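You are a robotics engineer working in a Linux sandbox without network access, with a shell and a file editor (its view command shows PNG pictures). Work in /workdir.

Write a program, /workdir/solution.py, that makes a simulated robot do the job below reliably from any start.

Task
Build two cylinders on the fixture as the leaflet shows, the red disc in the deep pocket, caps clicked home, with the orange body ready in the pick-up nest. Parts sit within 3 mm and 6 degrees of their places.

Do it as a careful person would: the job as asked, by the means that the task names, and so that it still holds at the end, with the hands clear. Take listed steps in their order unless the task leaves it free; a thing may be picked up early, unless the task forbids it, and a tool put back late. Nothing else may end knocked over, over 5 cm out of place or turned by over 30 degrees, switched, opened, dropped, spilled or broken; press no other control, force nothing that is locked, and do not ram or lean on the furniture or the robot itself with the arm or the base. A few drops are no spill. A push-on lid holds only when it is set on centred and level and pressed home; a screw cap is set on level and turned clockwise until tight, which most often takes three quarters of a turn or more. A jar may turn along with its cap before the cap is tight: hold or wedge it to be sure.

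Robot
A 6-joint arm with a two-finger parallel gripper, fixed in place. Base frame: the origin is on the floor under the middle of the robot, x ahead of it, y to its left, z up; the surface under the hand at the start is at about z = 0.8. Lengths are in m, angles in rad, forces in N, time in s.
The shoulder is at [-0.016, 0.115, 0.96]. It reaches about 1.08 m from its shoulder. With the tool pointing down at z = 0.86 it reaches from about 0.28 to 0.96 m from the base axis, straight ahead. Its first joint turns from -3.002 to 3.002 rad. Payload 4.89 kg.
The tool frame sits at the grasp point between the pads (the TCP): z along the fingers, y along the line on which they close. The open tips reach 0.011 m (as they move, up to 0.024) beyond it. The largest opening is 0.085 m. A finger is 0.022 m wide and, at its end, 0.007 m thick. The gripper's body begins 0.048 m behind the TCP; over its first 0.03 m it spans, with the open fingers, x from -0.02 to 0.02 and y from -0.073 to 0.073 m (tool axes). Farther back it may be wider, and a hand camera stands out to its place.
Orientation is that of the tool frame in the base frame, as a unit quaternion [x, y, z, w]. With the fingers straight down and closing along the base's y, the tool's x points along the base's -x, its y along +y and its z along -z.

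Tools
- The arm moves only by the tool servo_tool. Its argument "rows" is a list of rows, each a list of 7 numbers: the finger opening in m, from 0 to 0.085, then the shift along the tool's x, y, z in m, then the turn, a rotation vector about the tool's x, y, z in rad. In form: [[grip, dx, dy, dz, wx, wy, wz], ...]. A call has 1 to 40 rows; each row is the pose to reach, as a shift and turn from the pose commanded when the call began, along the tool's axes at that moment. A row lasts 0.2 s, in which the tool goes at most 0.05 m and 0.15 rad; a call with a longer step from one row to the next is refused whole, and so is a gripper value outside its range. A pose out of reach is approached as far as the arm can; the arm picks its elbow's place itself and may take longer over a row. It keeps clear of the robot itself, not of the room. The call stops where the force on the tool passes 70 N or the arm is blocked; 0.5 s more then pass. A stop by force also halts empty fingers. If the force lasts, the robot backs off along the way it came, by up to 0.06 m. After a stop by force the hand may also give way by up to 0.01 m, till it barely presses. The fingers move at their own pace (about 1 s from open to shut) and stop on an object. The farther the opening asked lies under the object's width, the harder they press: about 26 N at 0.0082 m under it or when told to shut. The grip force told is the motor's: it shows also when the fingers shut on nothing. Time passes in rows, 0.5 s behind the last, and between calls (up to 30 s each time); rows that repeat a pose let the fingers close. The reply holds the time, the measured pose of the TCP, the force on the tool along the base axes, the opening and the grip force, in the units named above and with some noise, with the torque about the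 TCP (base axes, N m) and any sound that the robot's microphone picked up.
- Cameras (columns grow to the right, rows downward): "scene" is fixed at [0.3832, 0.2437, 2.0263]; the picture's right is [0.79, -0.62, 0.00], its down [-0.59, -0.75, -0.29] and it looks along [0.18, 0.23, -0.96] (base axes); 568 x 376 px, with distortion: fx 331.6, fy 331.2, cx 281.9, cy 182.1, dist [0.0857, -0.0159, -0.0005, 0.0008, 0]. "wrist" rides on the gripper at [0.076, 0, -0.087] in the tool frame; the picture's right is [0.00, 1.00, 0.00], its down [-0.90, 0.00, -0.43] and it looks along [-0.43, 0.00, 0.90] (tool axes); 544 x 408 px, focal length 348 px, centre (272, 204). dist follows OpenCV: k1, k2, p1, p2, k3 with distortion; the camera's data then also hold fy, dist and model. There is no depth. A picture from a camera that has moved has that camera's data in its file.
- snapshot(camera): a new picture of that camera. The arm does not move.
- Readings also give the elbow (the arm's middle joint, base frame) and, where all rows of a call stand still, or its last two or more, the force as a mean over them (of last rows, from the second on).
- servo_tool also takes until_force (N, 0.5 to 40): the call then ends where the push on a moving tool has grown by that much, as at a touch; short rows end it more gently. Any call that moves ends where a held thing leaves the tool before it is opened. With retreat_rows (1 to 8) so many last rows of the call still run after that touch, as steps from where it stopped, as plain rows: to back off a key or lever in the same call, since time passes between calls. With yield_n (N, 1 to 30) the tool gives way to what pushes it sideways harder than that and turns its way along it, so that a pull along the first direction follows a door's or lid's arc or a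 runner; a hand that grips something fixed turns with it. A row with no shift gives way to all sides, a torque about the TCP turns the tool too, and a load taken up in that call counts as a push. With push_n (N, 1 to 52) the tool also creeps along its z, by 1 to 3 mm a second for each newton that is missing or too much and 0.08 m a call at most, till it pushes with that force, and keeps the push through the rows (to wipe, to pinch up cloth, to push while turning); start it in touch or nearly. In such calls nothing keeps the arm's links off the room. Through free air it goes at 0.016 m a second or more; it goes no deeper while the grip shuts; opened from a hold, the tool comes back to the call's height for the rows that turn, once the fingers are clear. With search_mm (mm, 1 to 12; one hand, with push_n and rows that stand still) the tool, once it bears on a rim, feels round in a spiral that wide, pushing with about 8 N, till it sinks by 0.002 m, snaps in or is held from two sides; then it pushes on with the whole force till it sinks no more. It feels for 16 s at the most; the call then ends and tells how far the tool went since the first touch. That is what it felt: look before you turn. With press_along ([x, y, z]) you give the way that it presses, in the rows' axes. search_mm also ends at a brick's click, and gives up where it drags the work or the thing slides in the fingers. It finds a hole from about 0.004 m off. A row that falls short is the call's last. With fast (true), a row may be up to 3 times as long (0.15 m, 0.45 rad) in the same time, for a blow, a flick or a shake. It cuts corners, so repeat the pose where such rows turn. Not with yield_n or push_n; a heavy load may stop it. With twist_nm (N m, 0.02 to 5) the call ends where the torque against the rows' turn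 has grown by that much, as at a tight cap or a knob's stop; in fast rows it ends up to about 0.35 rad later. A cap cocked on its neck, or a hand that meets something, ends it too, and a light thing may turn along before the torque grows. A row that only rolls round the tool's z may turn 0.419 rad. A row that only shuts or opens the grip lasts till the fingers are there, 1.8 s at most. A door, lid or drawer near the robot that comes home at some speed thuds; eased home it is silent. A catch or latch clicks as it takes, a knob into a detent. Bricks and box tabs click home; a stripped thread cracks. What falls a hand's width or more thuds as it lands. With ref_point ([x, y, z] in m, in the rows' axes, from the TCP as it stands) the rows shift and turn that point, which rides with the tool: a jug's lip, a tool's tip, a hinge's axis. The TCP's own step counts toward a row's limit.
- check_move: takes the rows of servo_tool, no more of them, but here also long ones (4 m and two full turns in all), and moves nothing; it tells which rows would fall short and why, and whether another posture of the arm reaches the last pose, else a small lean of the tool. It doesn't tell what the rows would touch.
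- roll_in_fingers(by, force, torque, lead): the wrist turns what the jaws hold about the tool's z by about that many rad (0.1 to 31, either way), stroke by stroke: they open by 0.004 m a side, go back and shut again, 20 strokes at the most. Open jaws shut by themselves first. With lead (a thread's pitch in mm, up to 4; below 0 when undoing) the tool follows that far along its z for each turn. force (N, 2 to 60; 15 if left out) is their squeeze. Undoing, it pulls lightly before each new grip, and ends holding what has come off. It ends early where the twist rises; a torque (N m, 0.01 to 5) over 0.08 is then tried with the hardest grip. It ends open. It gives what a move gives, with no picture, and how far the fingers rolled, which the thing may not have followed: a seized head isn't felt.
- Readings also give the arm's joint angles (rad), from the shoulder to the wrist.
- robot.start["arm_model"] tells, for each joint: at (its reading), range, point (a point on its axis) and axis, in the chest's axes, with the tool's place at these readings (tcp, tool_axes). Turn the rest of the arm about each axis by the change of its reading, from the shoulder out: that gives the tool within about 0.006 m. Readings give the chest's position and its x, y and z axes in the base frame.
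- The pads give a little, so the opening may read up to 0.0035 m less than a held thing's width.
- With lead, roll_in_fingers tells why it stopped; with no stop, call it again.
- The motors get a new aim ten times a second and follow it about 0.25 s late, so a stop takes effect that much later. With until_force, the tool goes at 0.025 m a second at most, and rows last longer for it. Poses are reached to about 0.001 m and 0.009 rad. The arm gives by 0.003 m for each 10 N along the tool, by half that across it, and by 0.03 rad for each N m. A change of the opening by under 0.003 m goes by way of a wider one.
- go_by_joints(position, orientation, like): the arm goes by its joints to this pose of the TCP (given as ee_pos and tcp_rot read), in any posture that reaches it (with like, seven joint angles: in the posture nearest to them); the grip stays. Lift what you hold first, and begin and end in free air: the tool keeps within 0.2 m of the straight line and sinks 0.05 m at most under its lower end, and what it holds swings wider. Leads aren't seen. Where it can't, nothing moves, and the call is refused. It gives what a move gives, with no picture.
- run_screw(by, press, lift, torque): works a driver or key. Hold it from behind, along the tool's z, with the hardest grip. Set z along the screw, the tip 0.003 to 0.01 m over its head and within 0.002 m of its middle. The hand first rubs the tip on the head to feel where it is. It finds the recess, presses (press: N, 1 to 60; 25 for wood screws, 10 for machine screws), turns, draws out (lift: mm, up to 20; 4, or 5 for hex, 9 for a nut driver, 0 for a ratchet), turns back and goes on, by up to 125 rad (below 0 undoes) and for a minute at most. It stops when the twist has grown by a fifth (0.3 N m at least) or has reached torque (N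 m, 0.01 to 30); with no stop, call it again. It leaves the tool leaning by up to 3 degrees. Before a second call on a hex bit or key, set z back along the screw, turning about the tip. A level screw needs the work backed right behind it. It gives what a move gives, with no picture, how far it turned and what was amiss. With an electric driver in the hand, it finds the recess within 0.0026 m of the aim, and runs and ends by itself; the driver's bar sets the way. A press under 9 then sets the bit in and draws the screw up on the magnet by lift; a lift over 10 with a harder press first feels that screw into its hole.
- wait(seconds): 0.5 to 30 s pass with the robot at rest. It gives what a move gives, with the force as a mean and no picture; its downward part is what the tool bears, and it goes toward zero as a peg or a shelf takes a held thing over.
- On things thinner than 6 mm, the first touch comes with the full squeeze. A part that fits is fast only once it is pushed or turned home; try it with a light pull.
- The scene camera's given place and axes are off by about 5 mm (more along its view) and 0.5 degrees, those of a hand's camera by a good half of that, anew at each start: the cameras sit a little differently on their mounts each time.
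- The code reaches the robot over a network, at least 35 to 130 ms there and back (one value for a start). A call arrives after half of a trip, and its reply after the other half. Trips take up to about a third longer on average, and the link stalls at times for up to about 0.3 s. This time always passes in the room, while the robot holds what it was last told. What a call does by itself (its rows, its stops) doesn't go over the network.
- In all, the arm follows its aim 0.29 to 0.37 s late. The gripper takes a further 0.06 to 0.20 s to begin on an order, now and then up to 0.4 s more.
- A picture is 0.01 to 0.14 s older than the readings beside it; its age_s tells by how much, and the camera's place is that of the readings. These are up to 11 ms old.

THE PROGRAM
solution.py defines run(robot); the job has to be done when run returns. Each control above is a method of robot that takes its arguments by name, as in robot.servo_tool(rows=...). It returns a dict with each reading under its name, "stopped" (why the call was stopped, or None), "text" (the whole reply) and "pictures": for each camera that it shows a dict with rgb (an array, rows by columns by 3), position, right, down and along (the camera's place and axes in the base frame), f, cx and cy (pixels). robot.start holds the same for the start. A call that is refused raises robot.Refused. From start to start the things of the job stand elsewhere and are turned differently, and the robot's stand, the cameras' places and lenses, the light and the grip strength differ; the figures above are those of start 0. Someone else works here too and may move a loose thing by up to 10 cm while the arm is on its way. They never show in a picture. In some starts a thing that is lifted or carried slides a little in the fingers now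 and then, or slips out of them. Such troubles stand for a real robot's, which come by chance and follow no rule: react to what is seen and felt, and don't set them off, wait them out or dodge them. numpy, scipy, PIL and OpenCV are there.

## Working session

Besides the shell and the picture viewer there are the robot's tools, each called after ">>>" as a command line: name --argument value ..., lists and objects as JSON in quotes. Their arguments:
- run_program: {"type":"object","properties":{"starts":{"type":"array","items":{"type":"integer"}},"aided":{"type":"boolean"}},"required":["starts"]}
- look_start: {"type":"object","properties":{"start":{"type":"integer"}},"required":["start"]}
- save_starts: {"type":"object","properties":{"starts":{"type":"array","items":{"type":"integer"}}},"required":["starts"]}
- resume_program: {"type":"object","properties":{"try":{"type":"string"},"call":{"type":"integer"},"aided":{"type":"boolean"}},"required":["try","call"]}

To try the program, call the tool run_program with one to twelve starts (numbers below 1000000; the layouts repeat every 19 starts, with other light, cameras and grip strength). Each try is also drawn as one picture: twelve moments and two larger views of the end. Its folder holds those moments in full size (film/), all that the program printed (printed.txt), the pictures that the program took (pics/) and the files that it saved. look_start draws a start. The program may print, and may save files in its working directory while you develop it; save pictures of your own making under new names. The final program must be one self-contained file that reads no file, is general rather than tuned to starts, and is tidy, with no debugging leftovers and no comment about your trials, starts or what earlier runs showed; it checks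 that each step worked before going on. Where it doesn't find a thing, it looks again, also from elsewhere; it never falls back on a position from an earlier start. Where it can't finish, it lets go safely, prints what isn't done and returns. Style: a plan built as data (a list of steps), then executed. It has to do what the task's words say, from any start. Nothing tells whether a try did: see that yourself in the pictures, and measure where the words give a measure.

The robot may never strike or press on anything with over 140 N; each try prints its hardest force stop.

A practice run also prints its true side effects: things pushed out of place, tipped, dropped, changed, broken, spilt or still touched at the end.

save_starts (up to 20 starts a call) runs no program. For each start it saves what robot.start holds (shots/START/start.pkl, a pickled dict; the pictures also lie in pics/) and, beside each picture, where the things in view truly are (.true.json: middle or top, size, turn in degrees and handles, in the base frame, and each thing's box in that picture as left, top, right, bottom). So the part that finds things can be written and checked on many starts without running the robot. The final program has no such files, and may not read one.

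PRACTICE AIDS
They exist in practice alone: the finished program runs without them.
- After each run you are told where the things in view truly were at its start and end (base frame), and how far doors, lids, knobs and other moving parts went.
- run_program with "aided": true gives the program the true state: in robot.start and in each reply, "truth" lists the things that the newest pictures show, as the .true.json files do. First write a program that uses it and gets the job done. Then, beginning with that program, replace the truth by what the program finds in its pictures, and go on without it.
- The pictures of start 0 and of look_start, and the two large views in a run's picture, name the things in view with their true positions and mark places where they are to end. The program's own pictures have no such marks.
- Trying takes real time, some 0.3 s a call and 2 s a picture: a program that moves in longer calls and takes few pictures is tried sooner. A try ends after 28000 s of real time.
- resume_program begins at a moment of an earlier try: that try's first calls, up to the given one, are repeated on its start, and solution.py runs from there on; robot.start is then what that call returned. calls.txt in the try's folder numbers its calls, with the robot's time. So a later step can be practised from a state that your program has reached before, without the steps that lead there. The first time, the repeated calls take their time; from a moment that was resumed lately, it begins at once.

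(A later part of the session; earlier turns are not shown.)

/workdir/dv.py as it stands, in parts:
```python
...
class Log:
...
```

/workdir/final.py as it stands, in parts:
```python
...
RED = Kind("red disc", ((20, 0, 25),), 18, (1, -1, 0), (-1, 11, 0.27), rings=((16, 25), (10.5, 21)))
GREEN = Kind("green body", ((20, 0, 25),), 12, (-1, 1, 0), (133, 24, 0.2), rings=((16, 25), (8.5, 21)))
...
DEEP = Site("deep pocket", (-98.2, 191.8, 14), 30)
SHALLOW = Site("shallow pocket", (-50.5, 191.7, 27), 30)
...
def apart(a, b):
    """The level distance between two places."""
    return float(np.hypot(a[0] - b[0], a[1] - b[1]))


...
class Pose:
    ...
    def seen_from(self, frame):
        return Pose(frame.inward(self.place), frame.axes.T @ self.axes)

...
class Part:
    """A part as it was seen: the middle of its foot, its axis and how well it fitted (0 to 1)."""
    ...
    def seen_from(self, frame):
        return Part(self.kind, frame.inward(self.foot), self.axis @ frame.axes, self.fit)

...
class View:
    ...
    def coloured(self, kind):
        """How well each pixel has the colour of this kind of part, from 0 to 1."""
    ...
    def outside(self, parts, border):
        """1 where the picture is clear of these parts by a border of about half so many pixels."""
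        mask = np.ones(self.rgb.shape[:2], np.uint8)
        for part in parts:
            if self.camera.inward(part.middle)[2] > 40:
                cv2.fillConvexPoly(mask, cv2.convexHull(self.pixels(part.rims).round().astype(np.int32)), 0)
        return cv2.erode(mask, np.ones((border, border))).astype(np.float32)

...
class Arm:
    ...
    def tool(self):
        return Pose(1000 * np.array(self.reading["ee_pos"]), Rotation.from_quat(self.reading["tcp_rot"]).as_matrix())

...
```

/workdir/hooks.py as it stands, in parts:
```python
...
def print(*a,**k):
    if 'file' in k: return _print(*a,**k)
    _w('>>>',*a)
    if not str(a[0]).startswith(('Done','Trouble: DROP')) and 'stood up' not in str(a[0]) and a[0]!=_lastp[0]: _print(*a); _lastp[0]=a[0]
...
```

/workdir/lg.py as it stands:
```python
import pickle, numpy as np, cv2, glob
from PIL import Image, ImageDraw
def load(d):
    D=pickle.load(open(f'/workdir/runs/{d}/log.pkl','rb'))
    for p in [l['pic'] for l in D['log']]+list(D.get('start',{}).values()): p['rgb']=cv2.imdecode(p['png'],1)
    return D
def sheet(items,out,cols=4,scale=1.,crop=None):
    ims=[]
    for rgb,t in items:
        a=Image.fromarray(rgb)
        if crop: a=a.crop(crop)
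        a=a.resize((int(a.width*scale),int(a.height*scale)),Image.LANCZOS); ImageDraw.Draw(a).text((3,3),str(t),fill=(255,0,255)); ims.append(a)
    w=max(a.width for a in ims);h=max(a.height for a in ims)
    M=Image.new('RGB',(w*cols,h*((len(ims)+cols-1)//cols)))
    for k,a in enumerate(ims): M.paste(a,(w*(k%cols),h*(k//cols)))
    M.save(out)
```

>>> run_program --starts '[112,113,114]' --aided true

```text
start 112: the program ran to its end; ended at 3692 s after 2359 calls; force stops 0; side effects: none; picture: runs/022_start112/film.png
truly, at the start (base frame, m): red disc part middle [0.718, 0.499, 0.839], turned -45.0 degrees; wide white piston middle [0.552, 0.394, 0.816], turned -45.0 degrees; green practice body middle [0.476, 0.47, 0.819], turned -45.0 degrees; narrow brass piston middle [0.696, 0.253, 0.816], turned 111.0 degrees; copper spring middle [0.719, 0.227, 0.813], turned -45.0 degrees; orange practice body middle [0.76, 0.186, 0.819], turned -45.0 degrees; yellow practice cap middle [0.593, 0.353, 0.811], turned -45.0 degrees; yellow practice cap middle [0.643, 0.304, 0.811], turned -45.0 degrees
truly, at the end (base frame, m): red disc part middle [0.495, 0.286, 0.82], turned -133.0 degrees; wide white piston middle [0.693, 0.539, 0.823], turned -51.0 degrees; copper spring middle [0.517, 0.429, 0.813], turned -45.0 degrees; green practice body middle [0.476, 0.47, 0.819], turned -45.0 degrees; narrow brass piston middle [0.696, 0.253, 0.816], turned 111.0 degrees; copper spring middle [0.719, 0.227, 0.813], turned -45.0 degrees; orange practice body middle [0.76, 0.186, 0.819], turned -45.0 degrees; yellow practice cap middle [0.591, 0.349, 0.811], turned -46.0 degrees; yellow practice cap middle [0.643, 0.304, 0.811], turned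 -45.0 degrees; practice parts rail middle [0.618, 0.328, 0.803], turned -45.0 degrees; upper coils middle [0.719, 0.227, 0.821], slid to 0.0 (shut 0.0, open 0.008); upper coils middle [0.517, 0.429, 0.821], slid to 0.0 (shut 0.0, open 0.008); spring feeder slide middle [0.844, 0.386, 0.826], slid to 0.0 (shut 0.0, open 0.066); end cap middle [1.007, 0.478, 0.936], turned -45.0 degrees
truly, parts that move: upper coils slides from 0 (shut) to 8 (open) mm: 0 at the start, 0 to 0 on the way, 0 at the end; spring feeder slide slides from 0 (shut) to 66 (open) mm: 0 at the start, 0 to 0 on the way, 0 at the end; slotted stop bar slides from 0 (shut) to 40 (open) mm: 0 at the start, 0 to 0 on the way, 0 at the end; clamp knob turns from 0 (shut) to 180 (open) degrees: 0 at the start, 0 to 0 on the way, 0 at the end; cap pusher slides from 0 (shut) to 83 (open) mm: 0 at the start, 0 to 0 on the way, 0 at the end; height probe slides from 0 (shut) to 64 (open) mm: 0 at the start, 0 to 0 on the way, 0 at the end
moved body before wide white piston to the deep pocket
The red disc has left the deep pocket.
Trouble: the red disc is no longer under the hand.
The red disc isn't where it was.
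Trouble: the red disc doesn't go in.
Trouble: the red disc slipped out of the fingers.
Trouble: the red disc doesn't go in.
Trouble: the red disc slipped out of the fingers.
Stopped: the red disc couldn't be put back.
Not done: wide white piston to the deep pocket; copper spring to the deep pocket; yellow cap to the deep pocket; green body to the shallow pocket; narrow brass piston to the shallow pocket; copper spring to the shallow pocket; yellow cap to the shallow pocket; orange body to the pick-up nest.

start 113: the program ran to its end; ended at 5124 s after 3095 calls; force stops 0; side effects: none; picture: runs/022_start113/film.png
truly, at the start (base frame, m): red disc part middle [0.647, 0.428, 0.839], turned -45.0 degrees; wide white piston middle [0.482, 0.323, 0.816], turned -45.0 degrees; copper spring middle [0.446, 0.359, 0.813], turned -45.0 degrees; green practice body middle [0.405, 0.4, 0.819], turned -45.0 degrees; narrow brass piston middle [0.613, 0.192, 0.816], turned -45.0 degrees; copper spring middle [0.652, 0.14, 0.813], turned -76.0 degrees; orange practice body middle [0.689, 0.115, 0.819], turned -45.0 degrees; yellow practice cap middle [0.523, 0.282, 0.811], turned -45.0 degrees; yellow practice cap middle [0.572, 0.233, 0.811], turned -45.0 degrees; practice parts rail middle [0.547, 0.257, 0.803], turned -45.0 degrees; upper coils middle [0.446, 0.359, 0.821], slid to 0.0 (shut 0.0, open 0.008); upper coils middle [0.652, 0.14, 0.821], slid to 0.0 (shut 0.0, open 0.008); coil spring middle [0.782, 0.307, 0.921], turned -45.0 degrees; spring feeder slide middle [0.774, 0.315, 0.826], slid to 0.0 (shut 0.0, open 0.066)
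truly, at the end (base frame, m): red disc part middle [0.425, 0.215, 0.812], turned -42.0 degrees; wide white piston middle [0.624, 0.468, 0.823], turned -57.0 degrees; copper spring middle [0.446, 0.359, 0.813], turned -45.0 degrees; green practice body middle [0.405, 0.4, 0.819], turned -45.0 degrees; narrow brass piston middle [0.613, 0.192, 0.816], turned -45.0 degrees; copper spring middle [0.652, 0.14, 0.813], turned -76.0 degrees; orange practice body middle [0.689, 0.115, 0.819], turned -45.0 degrees; yellow practice cap middle [0.523, 0.282, 0.811], turned -45.0 degrees; yellow practice cap middle [0.572, 0.233, 0.811], turned -45.0 degrees; practice parts rail middle [0.547, 0.257, 0.803], turned -45.0 degrees; upper coils middle [0.782, 0.307, 0.929], slid to 0.0 (shut 0.0, open 0.008); upper coils middle [0.446, 0.359, 0.821], slid to 0.0 (shut 0.0, open 0.008); upper coils middle [0.652, 0.14, 0.821], slid to 0.0 (shut 0.0, open 0.008); spring feeder slide middle [0.774, 0.315, 0.826], slid to 0.0 (shut 0.0, open 0.066); end cap middle [0.936, 0.407, 0.936], turned -45.0 degrees
truly, parts that move: upper coils slides from 0 (shut) to 8 (open) mm: 0 at the start, 0 to 0 on the way, 0 at the end; spring feeder slide slides from 0 (shut) to 66 (open) mm: 0 at the start, 0 to 0 on the way, 0 at the end; slotted stop bar slides from 0 (shut) to 40 (open) mm: 0 at the start, 0 to 0 on the way, 0 at the end; clamp knob turns from 0 (shut) to 180 (open) degrees: 0 at the start, 0 to 0 on the way, 0 at the end; cap pusher slides from 0 (shut) to 83 (open) mm: 0 at the start, 0 to 0 on the way, 0 at the end; height probe slides from 0 (shut) to 64 (open) mm: 0 at the start, 0 to 0 on the way, 0 at the end
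moved body before wide white piston to the deep pocket
The red disc has left the deep pocket.
Trouble: the red disc doesn't go in.
Stopped: the red disc couldn't be put back.
Not done: wide white piston to the deep pocket; copper spring to the deep pocket; yellow cap to the deep pocket; green body to the shallow pocket; narrow brass piston to the shallow pocket; copper spring to the shallow pocket; yellow cap to the shallow pocket; orange body to the pick-up nest.

start 114: the program ran to its end; ended at 4818 s after 3062 calls; force stops 0; side effects: none; picture: runs/022_start114/film.png
truly, at the start (base frame, m): red disc part middle [0.718, 0.428, 0.839], turned -45.0 degrees; wide white piston middle [0.563, 0.327, 0.816], turned 26.0 degrees; copper spring middle [0.517, 0.359, 0.813], turned -45.0 degrees; green practice body middle [0.476, 0.4, 0.819], turned -45.0 degrees; narrow brass piston middle [0.685, 0.209, 0.816], turned -121.0 degrees; orange practice body middle [0.76, 0.115, 0.819], turned -45.0 degrees; yellow practice cap middle [0.593, 0.282, 0.811], turned -45.0 degrees; yellow practice cap middle [0.643, 0.233, 0.811], turned -45.0 degrees; spare end cap middle [0.303, 0.638, 0.807], turned -45.0 degrees; spare end cap middle [0.267, 0.673, 0.807], turned -45.0 degrees; upper coils middle [0.517, 0.359, 0.821], slid to 0.0 (shut 0.0, open 0.008); upper coils middle [0.344, 0.663, 0.817], slid to 0.0 (shut 0.0, open 0.008); coil spring middle [0.344, 0.663, 0.809], turned 121.0 degrees; upper coils middle [0.33, 0.684, 0.817], slid to 0.0 (shut 0.0, open 0.008); coil spring middle [0.33, 0.684, 0.809], turned -128.0 degrees; upper coils middle [0.311, 0.7, 0.817], slid to 0.0 (shut 0.0, open 0.008)
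truly, at the end (base frame, m): red disc part middle [0.495, 0.216, 0.812], turned -48.0 degrees; wide white piston middle [0.695, 0.465, 0.823], turned 32.0 degrees; copper spring middle [0.517, 0.359, 0.813], turned -45.0 degrees; green practice body middle [0.476, 0.4, 0.819], turned -45.0 degrees; narrow brass piston middle [0.685, 0.209, 0.816], turned -121.0 degrees; copper spring middle [0.719, 0.156, 0.813], turned -45.0 degrees; orange practice body middle [0.76, 0.115, 0.819], turned -45.0 degrees; yellow practice cap middle [0.593, 0.282, 0.811], turned -45.0 degrees; yellow practice cap middle [0.643, 0.233, 0.811], turned -45.0 degrees; practice parts rail middle [0.618, 0.257, 0.803], turned -45.0 degrees; upper coils middle [0.853, 0.307, 0.929], slid to 0.0 (shut 0.0, open 0.008); coil spring middle [0.853, 0.307, 0.921], turned -45.0 degrees; upper coils middle [0.719, 0.156, 0.821], slid to 0.0 (shut 0.0, open 0.008); upper coils middle [0.517, 0.359, 0.821], slid to 0.0 (shut 0.0, open 0.008); spring feeder slide middle [0.845, 0.315, 0.826], slid to 0.0 (shut 0.0, open 0.066); end cap middle [1.007, 0.407, 0.936], turned -45.0 degrees
truly, parts that move: upper coils slides from 0 (shut) to 8 (open) mm: 0 at the start, 0 to 0 on the way, 0 at the end; spring feeder slide slides from 0 (shut) to 66 (open) mm: 0 at the start, 0 to 0 on the way, 0 at the end; clamp knob turns from 0 (shut) to 180 (open) degrees: 0 at the start, 0 to 0 on the way, 0 at the end; slotted stop bar slides from 0 (shut) to 40 (open) mm: 0 at the start, 0 to 0 on the way, 0 at the end; cap pusher slides from 0 (shut) to 83 (open) mm: 0 at the start, 0 to 0 on the way, 0 at the end
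moved body before wide white piston to the deep pocket
The red disc has left the deep pocket.
Trouble: the red disc doesn't go in.
Stopped: the red disc couldn't be put back.
Not done: wide white piston to the deep pocket; copper spring to the deep pocket; yellow cap to the deep pocket; green body to the shallow pocket; narrow brass piston to the shallow pocket; copper spring to the shallow pocket; yellow cap to the shallow pocket; orange body to the pick-up nest.
```

```bash
cd /workdir; cat > t44.py <<'E'
exec(open('dv.py').read())
import os,re
R=[];E=[]
for run in [r for r in sorted(os.listdir('runs')) if r[:3] in sys.argv[1:]]:
    L=Log(run)
    for l in L.L:
        if 'sight_held' not in l['tag']: continue
        v=L[l['n']]; pl=v.tool.seen_from(L.frame).place
        for K,site in ((RED,DEEP),(GREEN,SHALLOW)):
            if apart(pl,site.floor)>15: continue
            b=Part(K,np.array(site.floor,float)); inside=1-v.outside([b],1); s=float((v.coloured(K)*inside).sum()/inside.sum())
            if 'close' in l['tag']: R.append((K.name[0],s)); 
            o=GREEN if K is RED else RED
            if 'close' in l['tag']: E.append(float((v.coloured(o)*inside).sum()/inside.sum()))
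    L.c.clear()
for k in 'rg': print(k,np.sort([s for n,s in R if n==k]).round(2))
print(np.sort(E).round(3)[-8:])
E
timeout 400 python t44.py 021 019 014
```

```text
r [0.28 0.28 0.28 0.29 0.29 0.3  0.31 0.31 0.32 0.33 0.33 0.33 0.34 0.34 0.34 0.34 0.34 0.35 0.35 0.35 0.37 0.37 0.37 0.38 0.38 0.38]
g [0.22 0.25 0.26 0.26 0.27 0.27 0.27 0.27 0.27 0.28 0.28 0.28 0.29 0.29 0.29 0.29 0.29 0.29 0.29 0.29 0.3  0.31 0.32 0.32 0.32 0.33]
[0. 0. 0. 0. 0. 0. 0. 0.]
```

```bash
cd /workdir; ls; wc -l src/*.py; cat mk.sh; cat src/f_job.py
```

```text
__pycache__
a.txt
b.txt
ba.py
collect.py
dev.py
drops.py
dv.py
exp.py
explib.py
final.py
hooks.py
knock.py
lab.py
lab1.py
lg.py
mk.sh
mont.py
noscene.py
o.png
pics
runs
shots
solution.py
springs.pkl
src
src_v15
src_v17
start0
sv.py
t1.py
t10.py
t11.py
t12.py
t13.py
t14.py
t15.py
t16.py
t17.py
t18.py
t19.py
t2.py
t20.py
t21.py
t22.py
t23.py
t24.py
t25.py
t26.py
t27.py
t28.py
t29.py
t3.py
t30.py
t31.py
t32.py
t33.py
t34.py
t35.py
t36.py
t37.py
t38.py
t39.py
t4.py
t40.py
t41.py
t42.py
t43.py
t44.py
t5.py
t6.py
t7.py
t8.py
t9.py
tmp
tr.sh
  154 src/a_data.py
  372 src/b_see.py
  191 src/c_find.py
  134 src/d_arm.py
  112 src/e_grasp.py
  443 src/f_job.py
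 1406 total
#!/bin/bash
# mk.sh [dev [extra.py]]
cd /workdir; cat src/*.py > final.py
if [ "$1" = dev ]; then cat final.py hooks.py $2 > solution.py; else cp final.py solution.py; fi
python -m py_compile solution.py && wc -l final.py


# ---------------------------------------------------------------- the job

ATTEMPTS = 14
GOOD_FIT = 0.55


def peck_pattern():
    """Shifts to try, in the tool's x and y: rings round the aim, then along the pads, where a part can slide."""
    for radius, count in ((0, 1), (0.8, 6), (1.5, 10), (2.3, 12), (3.2, 2), (4, 2), (5, 2)):
        yield np.zeros(2)
        for angle in np.linspace(0, 2 * np.pi, count, endpoint=False):
            yield radius * np.array([np.cos(angle), np.sin(angle)])


class Job:
    """What is known of the station and its parts, and the actions that the plan names."""

    def __init__(self, robot):
        self.arm = Arm(robot)
        self.start = self.arm.tool
        self.survey = []        # the first pictures
        self.surveyed = {}      # for each step, its part as those pictures show it
        self.parts = {}         # for each step, its part as it was last seen
        self.strayed = set()    # the steps whose part may have moved since
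        self.fallen = set()     # the steps whose part has fallen at some time
        self.missed = set()     # the steps whose part was searched for in vain, so that a fainter sight will do
        self.bodies = {}        # for each site, the body in it
        self.failed = []        # grasps that didn't work

    def others(self, step):
        return [part for other, part in self.parts.items() if other is not step]

    # ------------------------------------------------------------ getting the lie of the land

    def prepare(self):
        for _ in range(3):
            try:
                self.find_station()
                return self.take_survey()
            except Trouble as trouble:
                print(f"Looking again: {trouble}.")
        raise Trouble("the station wasn't found")

    def first_sight(self):
        """The station's frame roughly, from the scene camera or else from turning the hand camera about."""
        arm, views = self.arm, []
        arm.frame = Pose(TABLE_HEIGHT * UP, AXES)
        for yaw in (0, 45, 90, -45, -90):
            arm.travel(hand(arm.frame.inward(self.start.place), yaw))
            views += [arm.look("scene"), arm.look()]
            for view, tolerance in product(views[-2:], (25, 40)):
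                if frame := match_station(view, tolerance, 4):
                    return frame
        for view in views:
            if frame := match_station(view, 15, 3):
                return frame
        raise Trouble("the parts rail isn't in sight")

    def find_station(self):
        arm = self.arm
        arm.frame = self.first_sight()
        for _ in range(4):
            frame = match_station(arm.look_from(hand(*OVERVIEW)), 15, 3)
            if frame is None:
                break
            moved, arm.frame = apart(frame.place, arm.frame.place), frame
            if moved < 20:
                return
        raise Trouble("the parts rail isn't under the hand")

    def take_survey(self):
        """Calibrates the hand camera, ties the frame to the fixture and the nest, and places the parts."""
        arm = self.arm
        views = [arm.look_from(hand(*stop)) for stop in SURVEY]
        arm.mount, parts, miss = calibrate(views, [Part(step.kind, np.array(step.home, float)) for step in LANDMARKS])
        if miss > 0.5:
            raise Trouble("the pictures of the parts don't agree")
        rise = np.median([part.foot[2] - step.home[2] for part, step in zip(parts, LANDMARKS)])
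        self.reframe(views, Pose(rise * UP, AXES))
        nominal, seen = [], []
        for outline in (FIXTURE_OUTLINE, NEST_OUTLINE):
            middle = outline_of(*outline)[0].mean(0)
            close = [view for view in views if view.camera.inward(middle)[2] < 240 and view.shows(Part(CAP, middle), 0.95)]
            shift, fit = fit_outline(close, outline, 18) if close else (None, 0)
            if fit < GOOD_FIT:
                raise Trouble("the fixture or the nest wasn't recognised")
            nominal.append(middle)
            seen.append(middle + shift)
        self.reframe(views, rigid_fit(nominal, seen, 0))
        self.survey = views
        for step in PLAN:
            guess = Part(step.kind, np.array(step.home, float))
            self.surveyed[step] = scan([view for view in views if view.shows(guess, 1)] or views[:1], guess, 27)
        self.parts = dict(self.surveyed)

    def reframe(self, views, correction):
        self.arm.frame = self.arm.frame.carrying(correction)
        for view in views:
            view.set_camera(self.arm.frame, self.arm.mount)

    # ------------------------------------------------------------ finding a part

    def inspect(self, place, yaws):
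        """Pictures of a place from above, with the camera on different sides of it."""
        x, y = np.clip(place[0], -400, 400), np.clip(place[1], -230, 210)
        if y > 90:
            x = np.clip(x, -235, 30)
        here = hand_angles(self.arm.aim)[0]
        order = yaws if abs(here - yaws[0]) <= abs(here - yaws[-1]) else yaws[::-1]
        return [self.arm.look_from(hand((x, y, max(TRAVEL_HEIGHT, place[2] + 85)), yaw)) for yaw in order]

    def locate(self, step):
        """The step's part as it is now: first where it was last seen, then wherever something has changed."""
        kind, last = step.kind, self.parts[step]
        if step not in self.strayed:
            views = self.inspect(last.middle, (90, 0))
            lowest = SHALLOW.rim if apart(last.foot, SHALLOW.floor) < 3 else -np.inf
            part = refine(views, scan(views, last, 8, lowest), AXES, lowest)
            if part.fit > GOOD_FIT and abs(part.foot[2] - last.foot[2]) < 3.5:
                return replace(part, foot=np.append(part.foot[:2], last.foot[2]))
            print(f"The {kind.name} isn't where it was.")
        best = Part(kind, last.foot)
        for place in self.clues(step):
            best = max(best, self.examine(step, place), key=lambda part: part.fit)
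            if best.fit > GOOD_FIT + 0.1:
                break
        if best.fit < GOOD_FIT - (0.25 if step in self.missed else 0.1):
            self.missed.add(step)
            raise Trouble(f"the {kind.name} wasn't found")
        return best

    def clues(self, step):
        """Places where the step's part may be, found by taking the first pictures again."""
        kind, last, first = step.kind, self.parts[step].middle, self.surveyed[step]
        if last[1] < -60:
            yield last
        taken = [self.surveyed[other] for other in PLAN[:PLAN.index(step)]]
        nearest = sorted(self.survey, key=lambda view: apart(view.on_level(view.centre - (0, 40), 0), last))
        views, maps, tried = [], [], []
        for batch, reach in ((nearest[:7], 140), (nearest[7:], 330)):
            for earlier in (view for view in self.survey if view in batch):
                pose = earlier.tool.seen_from(self.arm.frame)
                view = self.arm.look_from(hand(pose.place, *hand_angles(pose)))
                views.append(view)
                maps.append(newly_seen(view, earlier) * view.covered_apart_from(kind, self.others(step))
                            * (1 if kind.hue else 0.2 + 0.8 * view.outside(taken, 41)))
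            low, high = np.maximum(last[:2] - reach, (-420, -230)), np.minimum(last[:2] + reach, (420, 300))
            places = likely_places(views, maps, kind, block((*low, 4), (*high, 68), 4))
            showing = [view for view in views if view.shows(first)]
            if showing and scan(showing, first, 8).fit > GOOD_FIT:
                places.insert(0, first.middle)
            for place in places:
                if all(apart(place, other) > 10 for other in tried):
                    tried.append(place)
                    yield place
        yield np.array(step.home) + kind.height / 2 * UP

    def examine(self, step, place):
        """The step's part in whatever pose fits best near this place."""
        kind, others = step.kind, self.others(step)
        views = self.inspect(place, (180, 90, 0))
        maps = [view.covered_apart_from(kind, others) for view in views]
        place = (likely_places(views, maps, kind, block(place - 20, place + 20, 2)) or [place])[0]
        part = fit_any_pose(views, kind, place)
        if part.tilt < (4 if kind.rings else 12):
            part = refine(views, part.turned(UP), AXES)
        if any(kind.resembles(other.kind) and np.linalg.norm(part.middle - other.middle) < 0.4 * other.kind.radius for other in others):
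            return replace(part, fit=0)
        return part

    # ------------------------------------------------------------ taking and carrying

    def pick(self, step, part):
        """Grips the part and notes how it sits in the fingers."""
        arm, kind = self.arm, step.kind
        grasp = plan_grasp(part, self.others(step), step.site.yaw, self.failed)
        tips = fingertip(grasp.width) * UP
        target = grasp.pose.outward(tips)
        above = 8 - Ground(boxes_around(part.middle), [part, *self.others(step)]).clearance(grasp.pose.outward(hand_points(grasp.opening)), 12)
        self.failed.append(grasp)
        arm.travel(grasp.pose.shifted(above * UP), grasp.opening)
        arm.settle(tips, target + above * UP, 0.9 if grasp.cost < 4 else 0.4)
        self.confirm(part)
        if not self.reach_down(tips, target):
            raise Trouble(f"the fingers touched something above the {kind.name}")
        arm.grip(0)
        least, most = (kind.width - 4.5, kind.width + 2) if grasp.sure else (3, 80)
        if not least < arm.width < most:
            self.strayed.add(step)
            arm.grip(grasp.opening)
            raise Trouble(f"the fingers didn't close on the {kind.name} as expected")
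        self.failed.pop()
        held = part.seen_from(arm.pose)
        if grasp.sure:
            held = held.turned(held.axis * (1, 0, 1))
            held = replace(held, foot=held.foot * (1, 0, 1))
        arm.held = held
        return grasp

    def reach_down(self, tips, target):
        """Lowers the fingertips to the target. Where they land on an edge, they try a little to either side."""
        arm = self.arm
        for aside, near_enough in ((-0.6, 3), (0.6, 3), (-1.2, 4.5), (1.2, 4.5), (0, 4.5), (0, 8)):
            if not arm.lower(arm.pose.outward(tips)[2] - target[2], 5, 3):
                arm.settle(tips, target, 0.8)
                return True
            short = arm.pose.outward(tips)[2] - target[2]
            arm.shift((1 if short < near_enough else 3) * UP)
            if short < near_enough:
                return True
            arm.settle(tips, target + (short + 3) * UP + aside * arm.pose.axes[:, 0], 0.3)
        return False

    def confirm(self, part):
        """Makes sure with a last look that the part is still under the hand."""
        view = self.arm.look()
        if part.tilt < 5 and view.shows(part, 0.6):
            seen = scan([view], part, 6)
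            if seen.fit < 0.3 or (seen.fit > GOOD_FIT and apart(seen.foot, part.foot) > 2.5):
                raise Trouble(f"the {part.kind.name} is no longer under the hand")

    def sight_held(self):
        """Looks whether the held part has slid down or turned between the pads."""
        arm = self.arm
        pose, views = arm.pose, [arm.look()]
        part, down = arm.held.carried_by(pose), pose.axes[:, 2]
        pinched, fits = part.at((part.kind.pinch + part.kind.height) / 2), {}
        for angle in range(-24, 25, 2):
            lean = turn(pose.axes[:, 1], angle)
            guess = Part(part.kind, pinched + lean @ (part.foot - pinched), lean @ part.axis)
            fits[angle] = best_shift(views, best_shift(views, guess, grid(10, 0.5, down), outline_score), grid(1.5, 0.15, down), edge_score)
        angle = max(fits, key=lambda other: fits[other].fit)
        seen = fits[angle if abs(angle) > 3 else 0]
        if np.linalg.norm(seen.foot - part.foot) > 1.5:
            print(f"The {part.kind.name} has slid in the fingers.")
            arm.held = seen.seen_from(pose)

    def carry(self, step, goal, yaw):
        """Carries the held part low over the hardware, by way of the gate if it has to cross the duct."""
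        arm = self.arm
        start, (first_yaw, pitch) = arm.aim.place, hand_angles(arm.aim)
        stops = [(start[0], start[1], first_yaw)]
        if (start[1] < 150) != (goal[1] < 150) or 30 < start[1] < 150:
            gate = np.clip(start[0] if start[1] > 30 else goal[0], *GATE)
            stops.append((gate, np.clip(start[1], 0, 165), first_yaw))
            stops.append((gate, np.clip(goal[1], 0, 165), yaw))
        stops.append((goal[0], goal[1], yaw))
        load = np.concatenate([hand_points(arm.width), arm.held.rims])
        swept = np.concatenate([hand((x, y, 0), turned, pitch).outward(load)
                                for a, b in zip(stops, stops[1:]) for x, y, turned in np.linspace(a, b, 25)])
        ground = Ground((HARDWARE | LEADS).values(), self.others(step))
        height = max(9 - ground.clearance(swept, 5), start[2] + 10)
        self.strayed.add(step)
        if not arm.shift((height - start[2]) * UP, 12):
            raise Trouble(f"the {step.kind.name} is caught")
        arm.go(*(hand((x, y, height), turned, pitch) for x, y, turned in stops[1:]), pace=22)

    def lay_down(self, step, stand_up):
        """Puts the held part on the bare table, turned as near to upright as the hand allows."""
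        arm = self.arm
        first_yaw, pitch = hand_angles(arm.aim)
        self.carry(step, BARE_TABLE, first_yaw)
        yaw = 0 if stand_up else min((0, 90, 180), key=lambda turned: (hand((0, 0, 0), turned).axes @ arm.held.axis)[0])
        arm.go(hand(arm.aim.place, yaw, pitch))
        tilted = hand((*BARE_TABLE, 0), yaw, upright_pitch(arm.held.axis) if stand_up else pitch)
        load = np.concatenate([hand_points(arm.width), hand_points(arm.width + 16), arm.held.rims])
        middle = tilted.outward(arm.held.middle)
        resting = tilted.shifted((BARE_TABLE[0] - middle[0], BARE_TABLE[1] - middle[1], -tilted.outward(load)[:, 2].min()))
        arm.go(resting.shifted(22 * UP), pace=12)
        if not arm.lower(14, 4, 2):
            arm.lower(14, 3)
        self.parts[step] = arm.held.carried_by(arm.pose)
        arm.shift(0.8 * UP)
        arm.release(15)
        arm.shift(40 * UP)

    # ------------------------------------------------------------ the actions of the plan

    def bring(self, step, goal, rim):
        """Carries the held part over the goal and holds it upright above the rim."""
        arm = self.arm
        self.carry(step, goal, step.site.yaw)
        if step.kind.rings:
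            self.sight_held()
        axes, above = hand((0, 0, 0), step.site.yaw, upright_pitch(arm.held.axis)).axes, np.append(goal[:2], rim + 10)
        arm.go(Pose(above - axes @ arm.held.foot, axes), pace=10)
        arm.settle(arm.held.foot, above, 1.2)

    def foot_height(self):
        return self.arm.pose.outward(self.arm.held.foot)[2]

    def enter(self, goal, rim, least, floor, force):
        """Lowers the held part toward the floor. If it sticks before the least depth, it is tried a little aside."""
        arm = self.arm
        if arm.lower(self.foot_height() - rim - 2.5, force, 1.5):
            rim = self.foot_height()
            arm.shift(2.5 * UP)
        for aside in peck_pattern():
            arm.settle(arm.held.foot, np.append(goal[:2] + arm.pose.axes[:2, :2] @ aside, rim + 2.5), 0.55)
            if not arm.lower(self.foot_height() - floor, force) or self.foot_height() < rim - least:
                return
            rim = max(rim, self.foot_height())
            arm.shift((rim + 2.5 - self.foot_height()) * UP)
        raise Trouble(f"the {arm.held.kind.name} doesn't go in")

    def seat(self, step):
        goal, rim = np.array(step.site.floor), step.site.rim
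        self.bring(step, goal, rim)
        self.enter(goal, rim, max(rim - goal[2] - 3, 1.5), goal[2] - 3, 5)
        self.let_go(step)

    def insert(self, step):
        """The part is let go inside the bore, with the fingertips still above the body."""
        arm, body = self.arm, self.bodies[step.site]
        top = body.at(body.kind.height)
        self.bring(step, top, top[2])
        below_tips = arm.pose.outward(hand_points(arm.width))[:, 2].min() - self.foot_height()
        self.enter(top, top[2] - RECESS, 1.8, top[2] + 2 - below_tips, 3)
        self.let_go(step)

    def close(self, step):
        body = self.bodies[step.site]
        top = body.at(body.kind.height)
        self.bring(step, top, top[2])
        self.enter(top, top[2] + 0.8, 2.2, top[2] - RECESS - 1, 6)
        self.arm.lower(self.foot_height() - top[2] + RECESS + 4, 10)
        self.let_go(step)

    def let_go(self, step):
        self.parts[step] = self.arm.held.carried_by(self.arm.pose)
        self.arm.release()
        self.arm.rise()

    # ------------------------------------------------------------ checking

    def is_done(self, step):
        """Looks whether the step's part is in its place. A cap is also pressed home and felt."""
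        site, kind, body = step.site, step.kind, self.bodies.get(step.site)
        if self.arm.held or step not in self.strayed or apart(self.parts[step].foot, site.floor) > 45:
            return False
        if step.action == "insert":
            views = [self.arm.look_from(hand(body.foot + (47, -14, TRAVEL_HEIGHT - body.foot[2]), 0)), *self.inspect(body.middle, (90,))]
            seen = refine(views, body, LEVEL, site.rim)
            if seen.fit < 0.2:
                self.start_over(step)
                return self.is_done(step)
            if seen.fit < 0.45 or gleam_in_bore(views, kind, body) < 0.3:
                return False
            self.bodies[site] = seen
            self.parts[step] = Part(kind, body.at(2))
            return True
        foot = body.at(body.kind.height - RECESS) if body else np.array(site.floor)
        lowest = foot[2] + RECESS - 0.5 if body else site.rim
        views = self.inspect(foot, (90, 0))
        part = refine(views, scan(views, Part(kind, foot), 4, lowest), AXES, lowest)
        if part.fit < 0.45 or apart(part.foot, foot) > 2.2 or abs(part.foot[2] - foot[2]) > (4.5 if body else 2):
            return False
        if step in self.fallen and face_score(views, part) < face_score(views, part.turned(-UP)):
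            return False
        if body and not self.press_home(step, foot + kind.height * UP):
            return False
        self.parts[step] = replace(part, foot=np.append(part.foot[:2], foot[2]))
        self.bodies.setdefault(site, self.parts[step])
        return True

    def press_home(self, step, top):
        """Presses a cap with the shut fingers. Tells whether its top is then as low as that of a clicked one."""
        arm, tips = self.arm, fingertip(0) * UP
        arm.travel(hand(top + (fingertip(0) + 14) * UP, step.site.yaw), 0)
        arm.grip(0)
        for force in (20, 30, 38):
            arm.settle(tips, top + 7 * UP, 1)
            arm.lower(20, force)
            pressed = arm.pose.outward(tips)[2]
            arm.shift((top[2] + 7 - pressed) * UP)
            if abs(pressed - top[2] - 0.3) < 1.5:
                return True
        return False

    # ------------------------------------------------------------ carrying out a step

    def attempt(self, step):
        """Fetches the step's part and either puts it in its place or, if it has fallen over, stands it up."""
        arm = self.arm
        try:
            if arm.held:
                self.lay_down(step, True)
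            part = self.parts[step] = self.locate(step)
            if part.tilt < 5:
                self.strayed.discard(step)
                self.pick(step, part)
                getattr(self, step.action)(step)
            else:
                print(f"The {step.kind.name} has fallen over and is stood up again.")
                self.fallen.add(step)
                self.strayed.add(step)
                self.lay_down(step, self.pick(step, part).sure or part.tilt > 135)
        except Slip as slip:
            print(f"Trouble: {slip}.")
            self.fallen.add(step)
            self.strayed.add(step)
            self.parts[step] = Part(step.kind, arm.pose.place * (1, 1, 0))

    def perform(self, step):
        """Tries a step until a check shows that it is done. Tells whether it came to that."""
        for action in (self.is_done, *(self.attempt, self.is_done) * ATTEMPTS):
            try:
                if action(step):
                    return True
            except Trouble as trouble:
                print(f"Trouble: {trouble}.")
        return False

    def start_over(self, step):
        """Goes through the earlier steps at this step's site again, since the body has left its pocket."""
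        name = self.bodies.pop(step.site).kind.name
        print(f"The {name} has left the {step.site.name}.")
        if not all(self.perform(other) for other in PLAN[:PLAN.index(step)] if other.site is step.site):
            raise RuntimeError(f"the {name} couldn't be put back")

    def leave(self, step):
        """Lets go of what is held, on the bare table, and takes the hand away."""
        try:
            if self.arm.held:
                self.lay_down(step, True)
            if self.survey:
                self.arm.travel(hand(*OVERVIEW))
        except Trouble as trouble:
            print(f"Trouble: {trouble}.")


def run(robot):
    job, steps = Job(robot), list(PLAN)
    try:
        job.prepare()
        while steps and job.perform(steps[0]):
            print(f"Done: {steps.pop(0)}.")
    except Exception as error:
        print(f"Stopped: {error}.")
    job.leave(steps[0] if steps else None)
    print("Not done: " + "; ".join(map(str, steps)) + "." if steps else "The job is done.")
```

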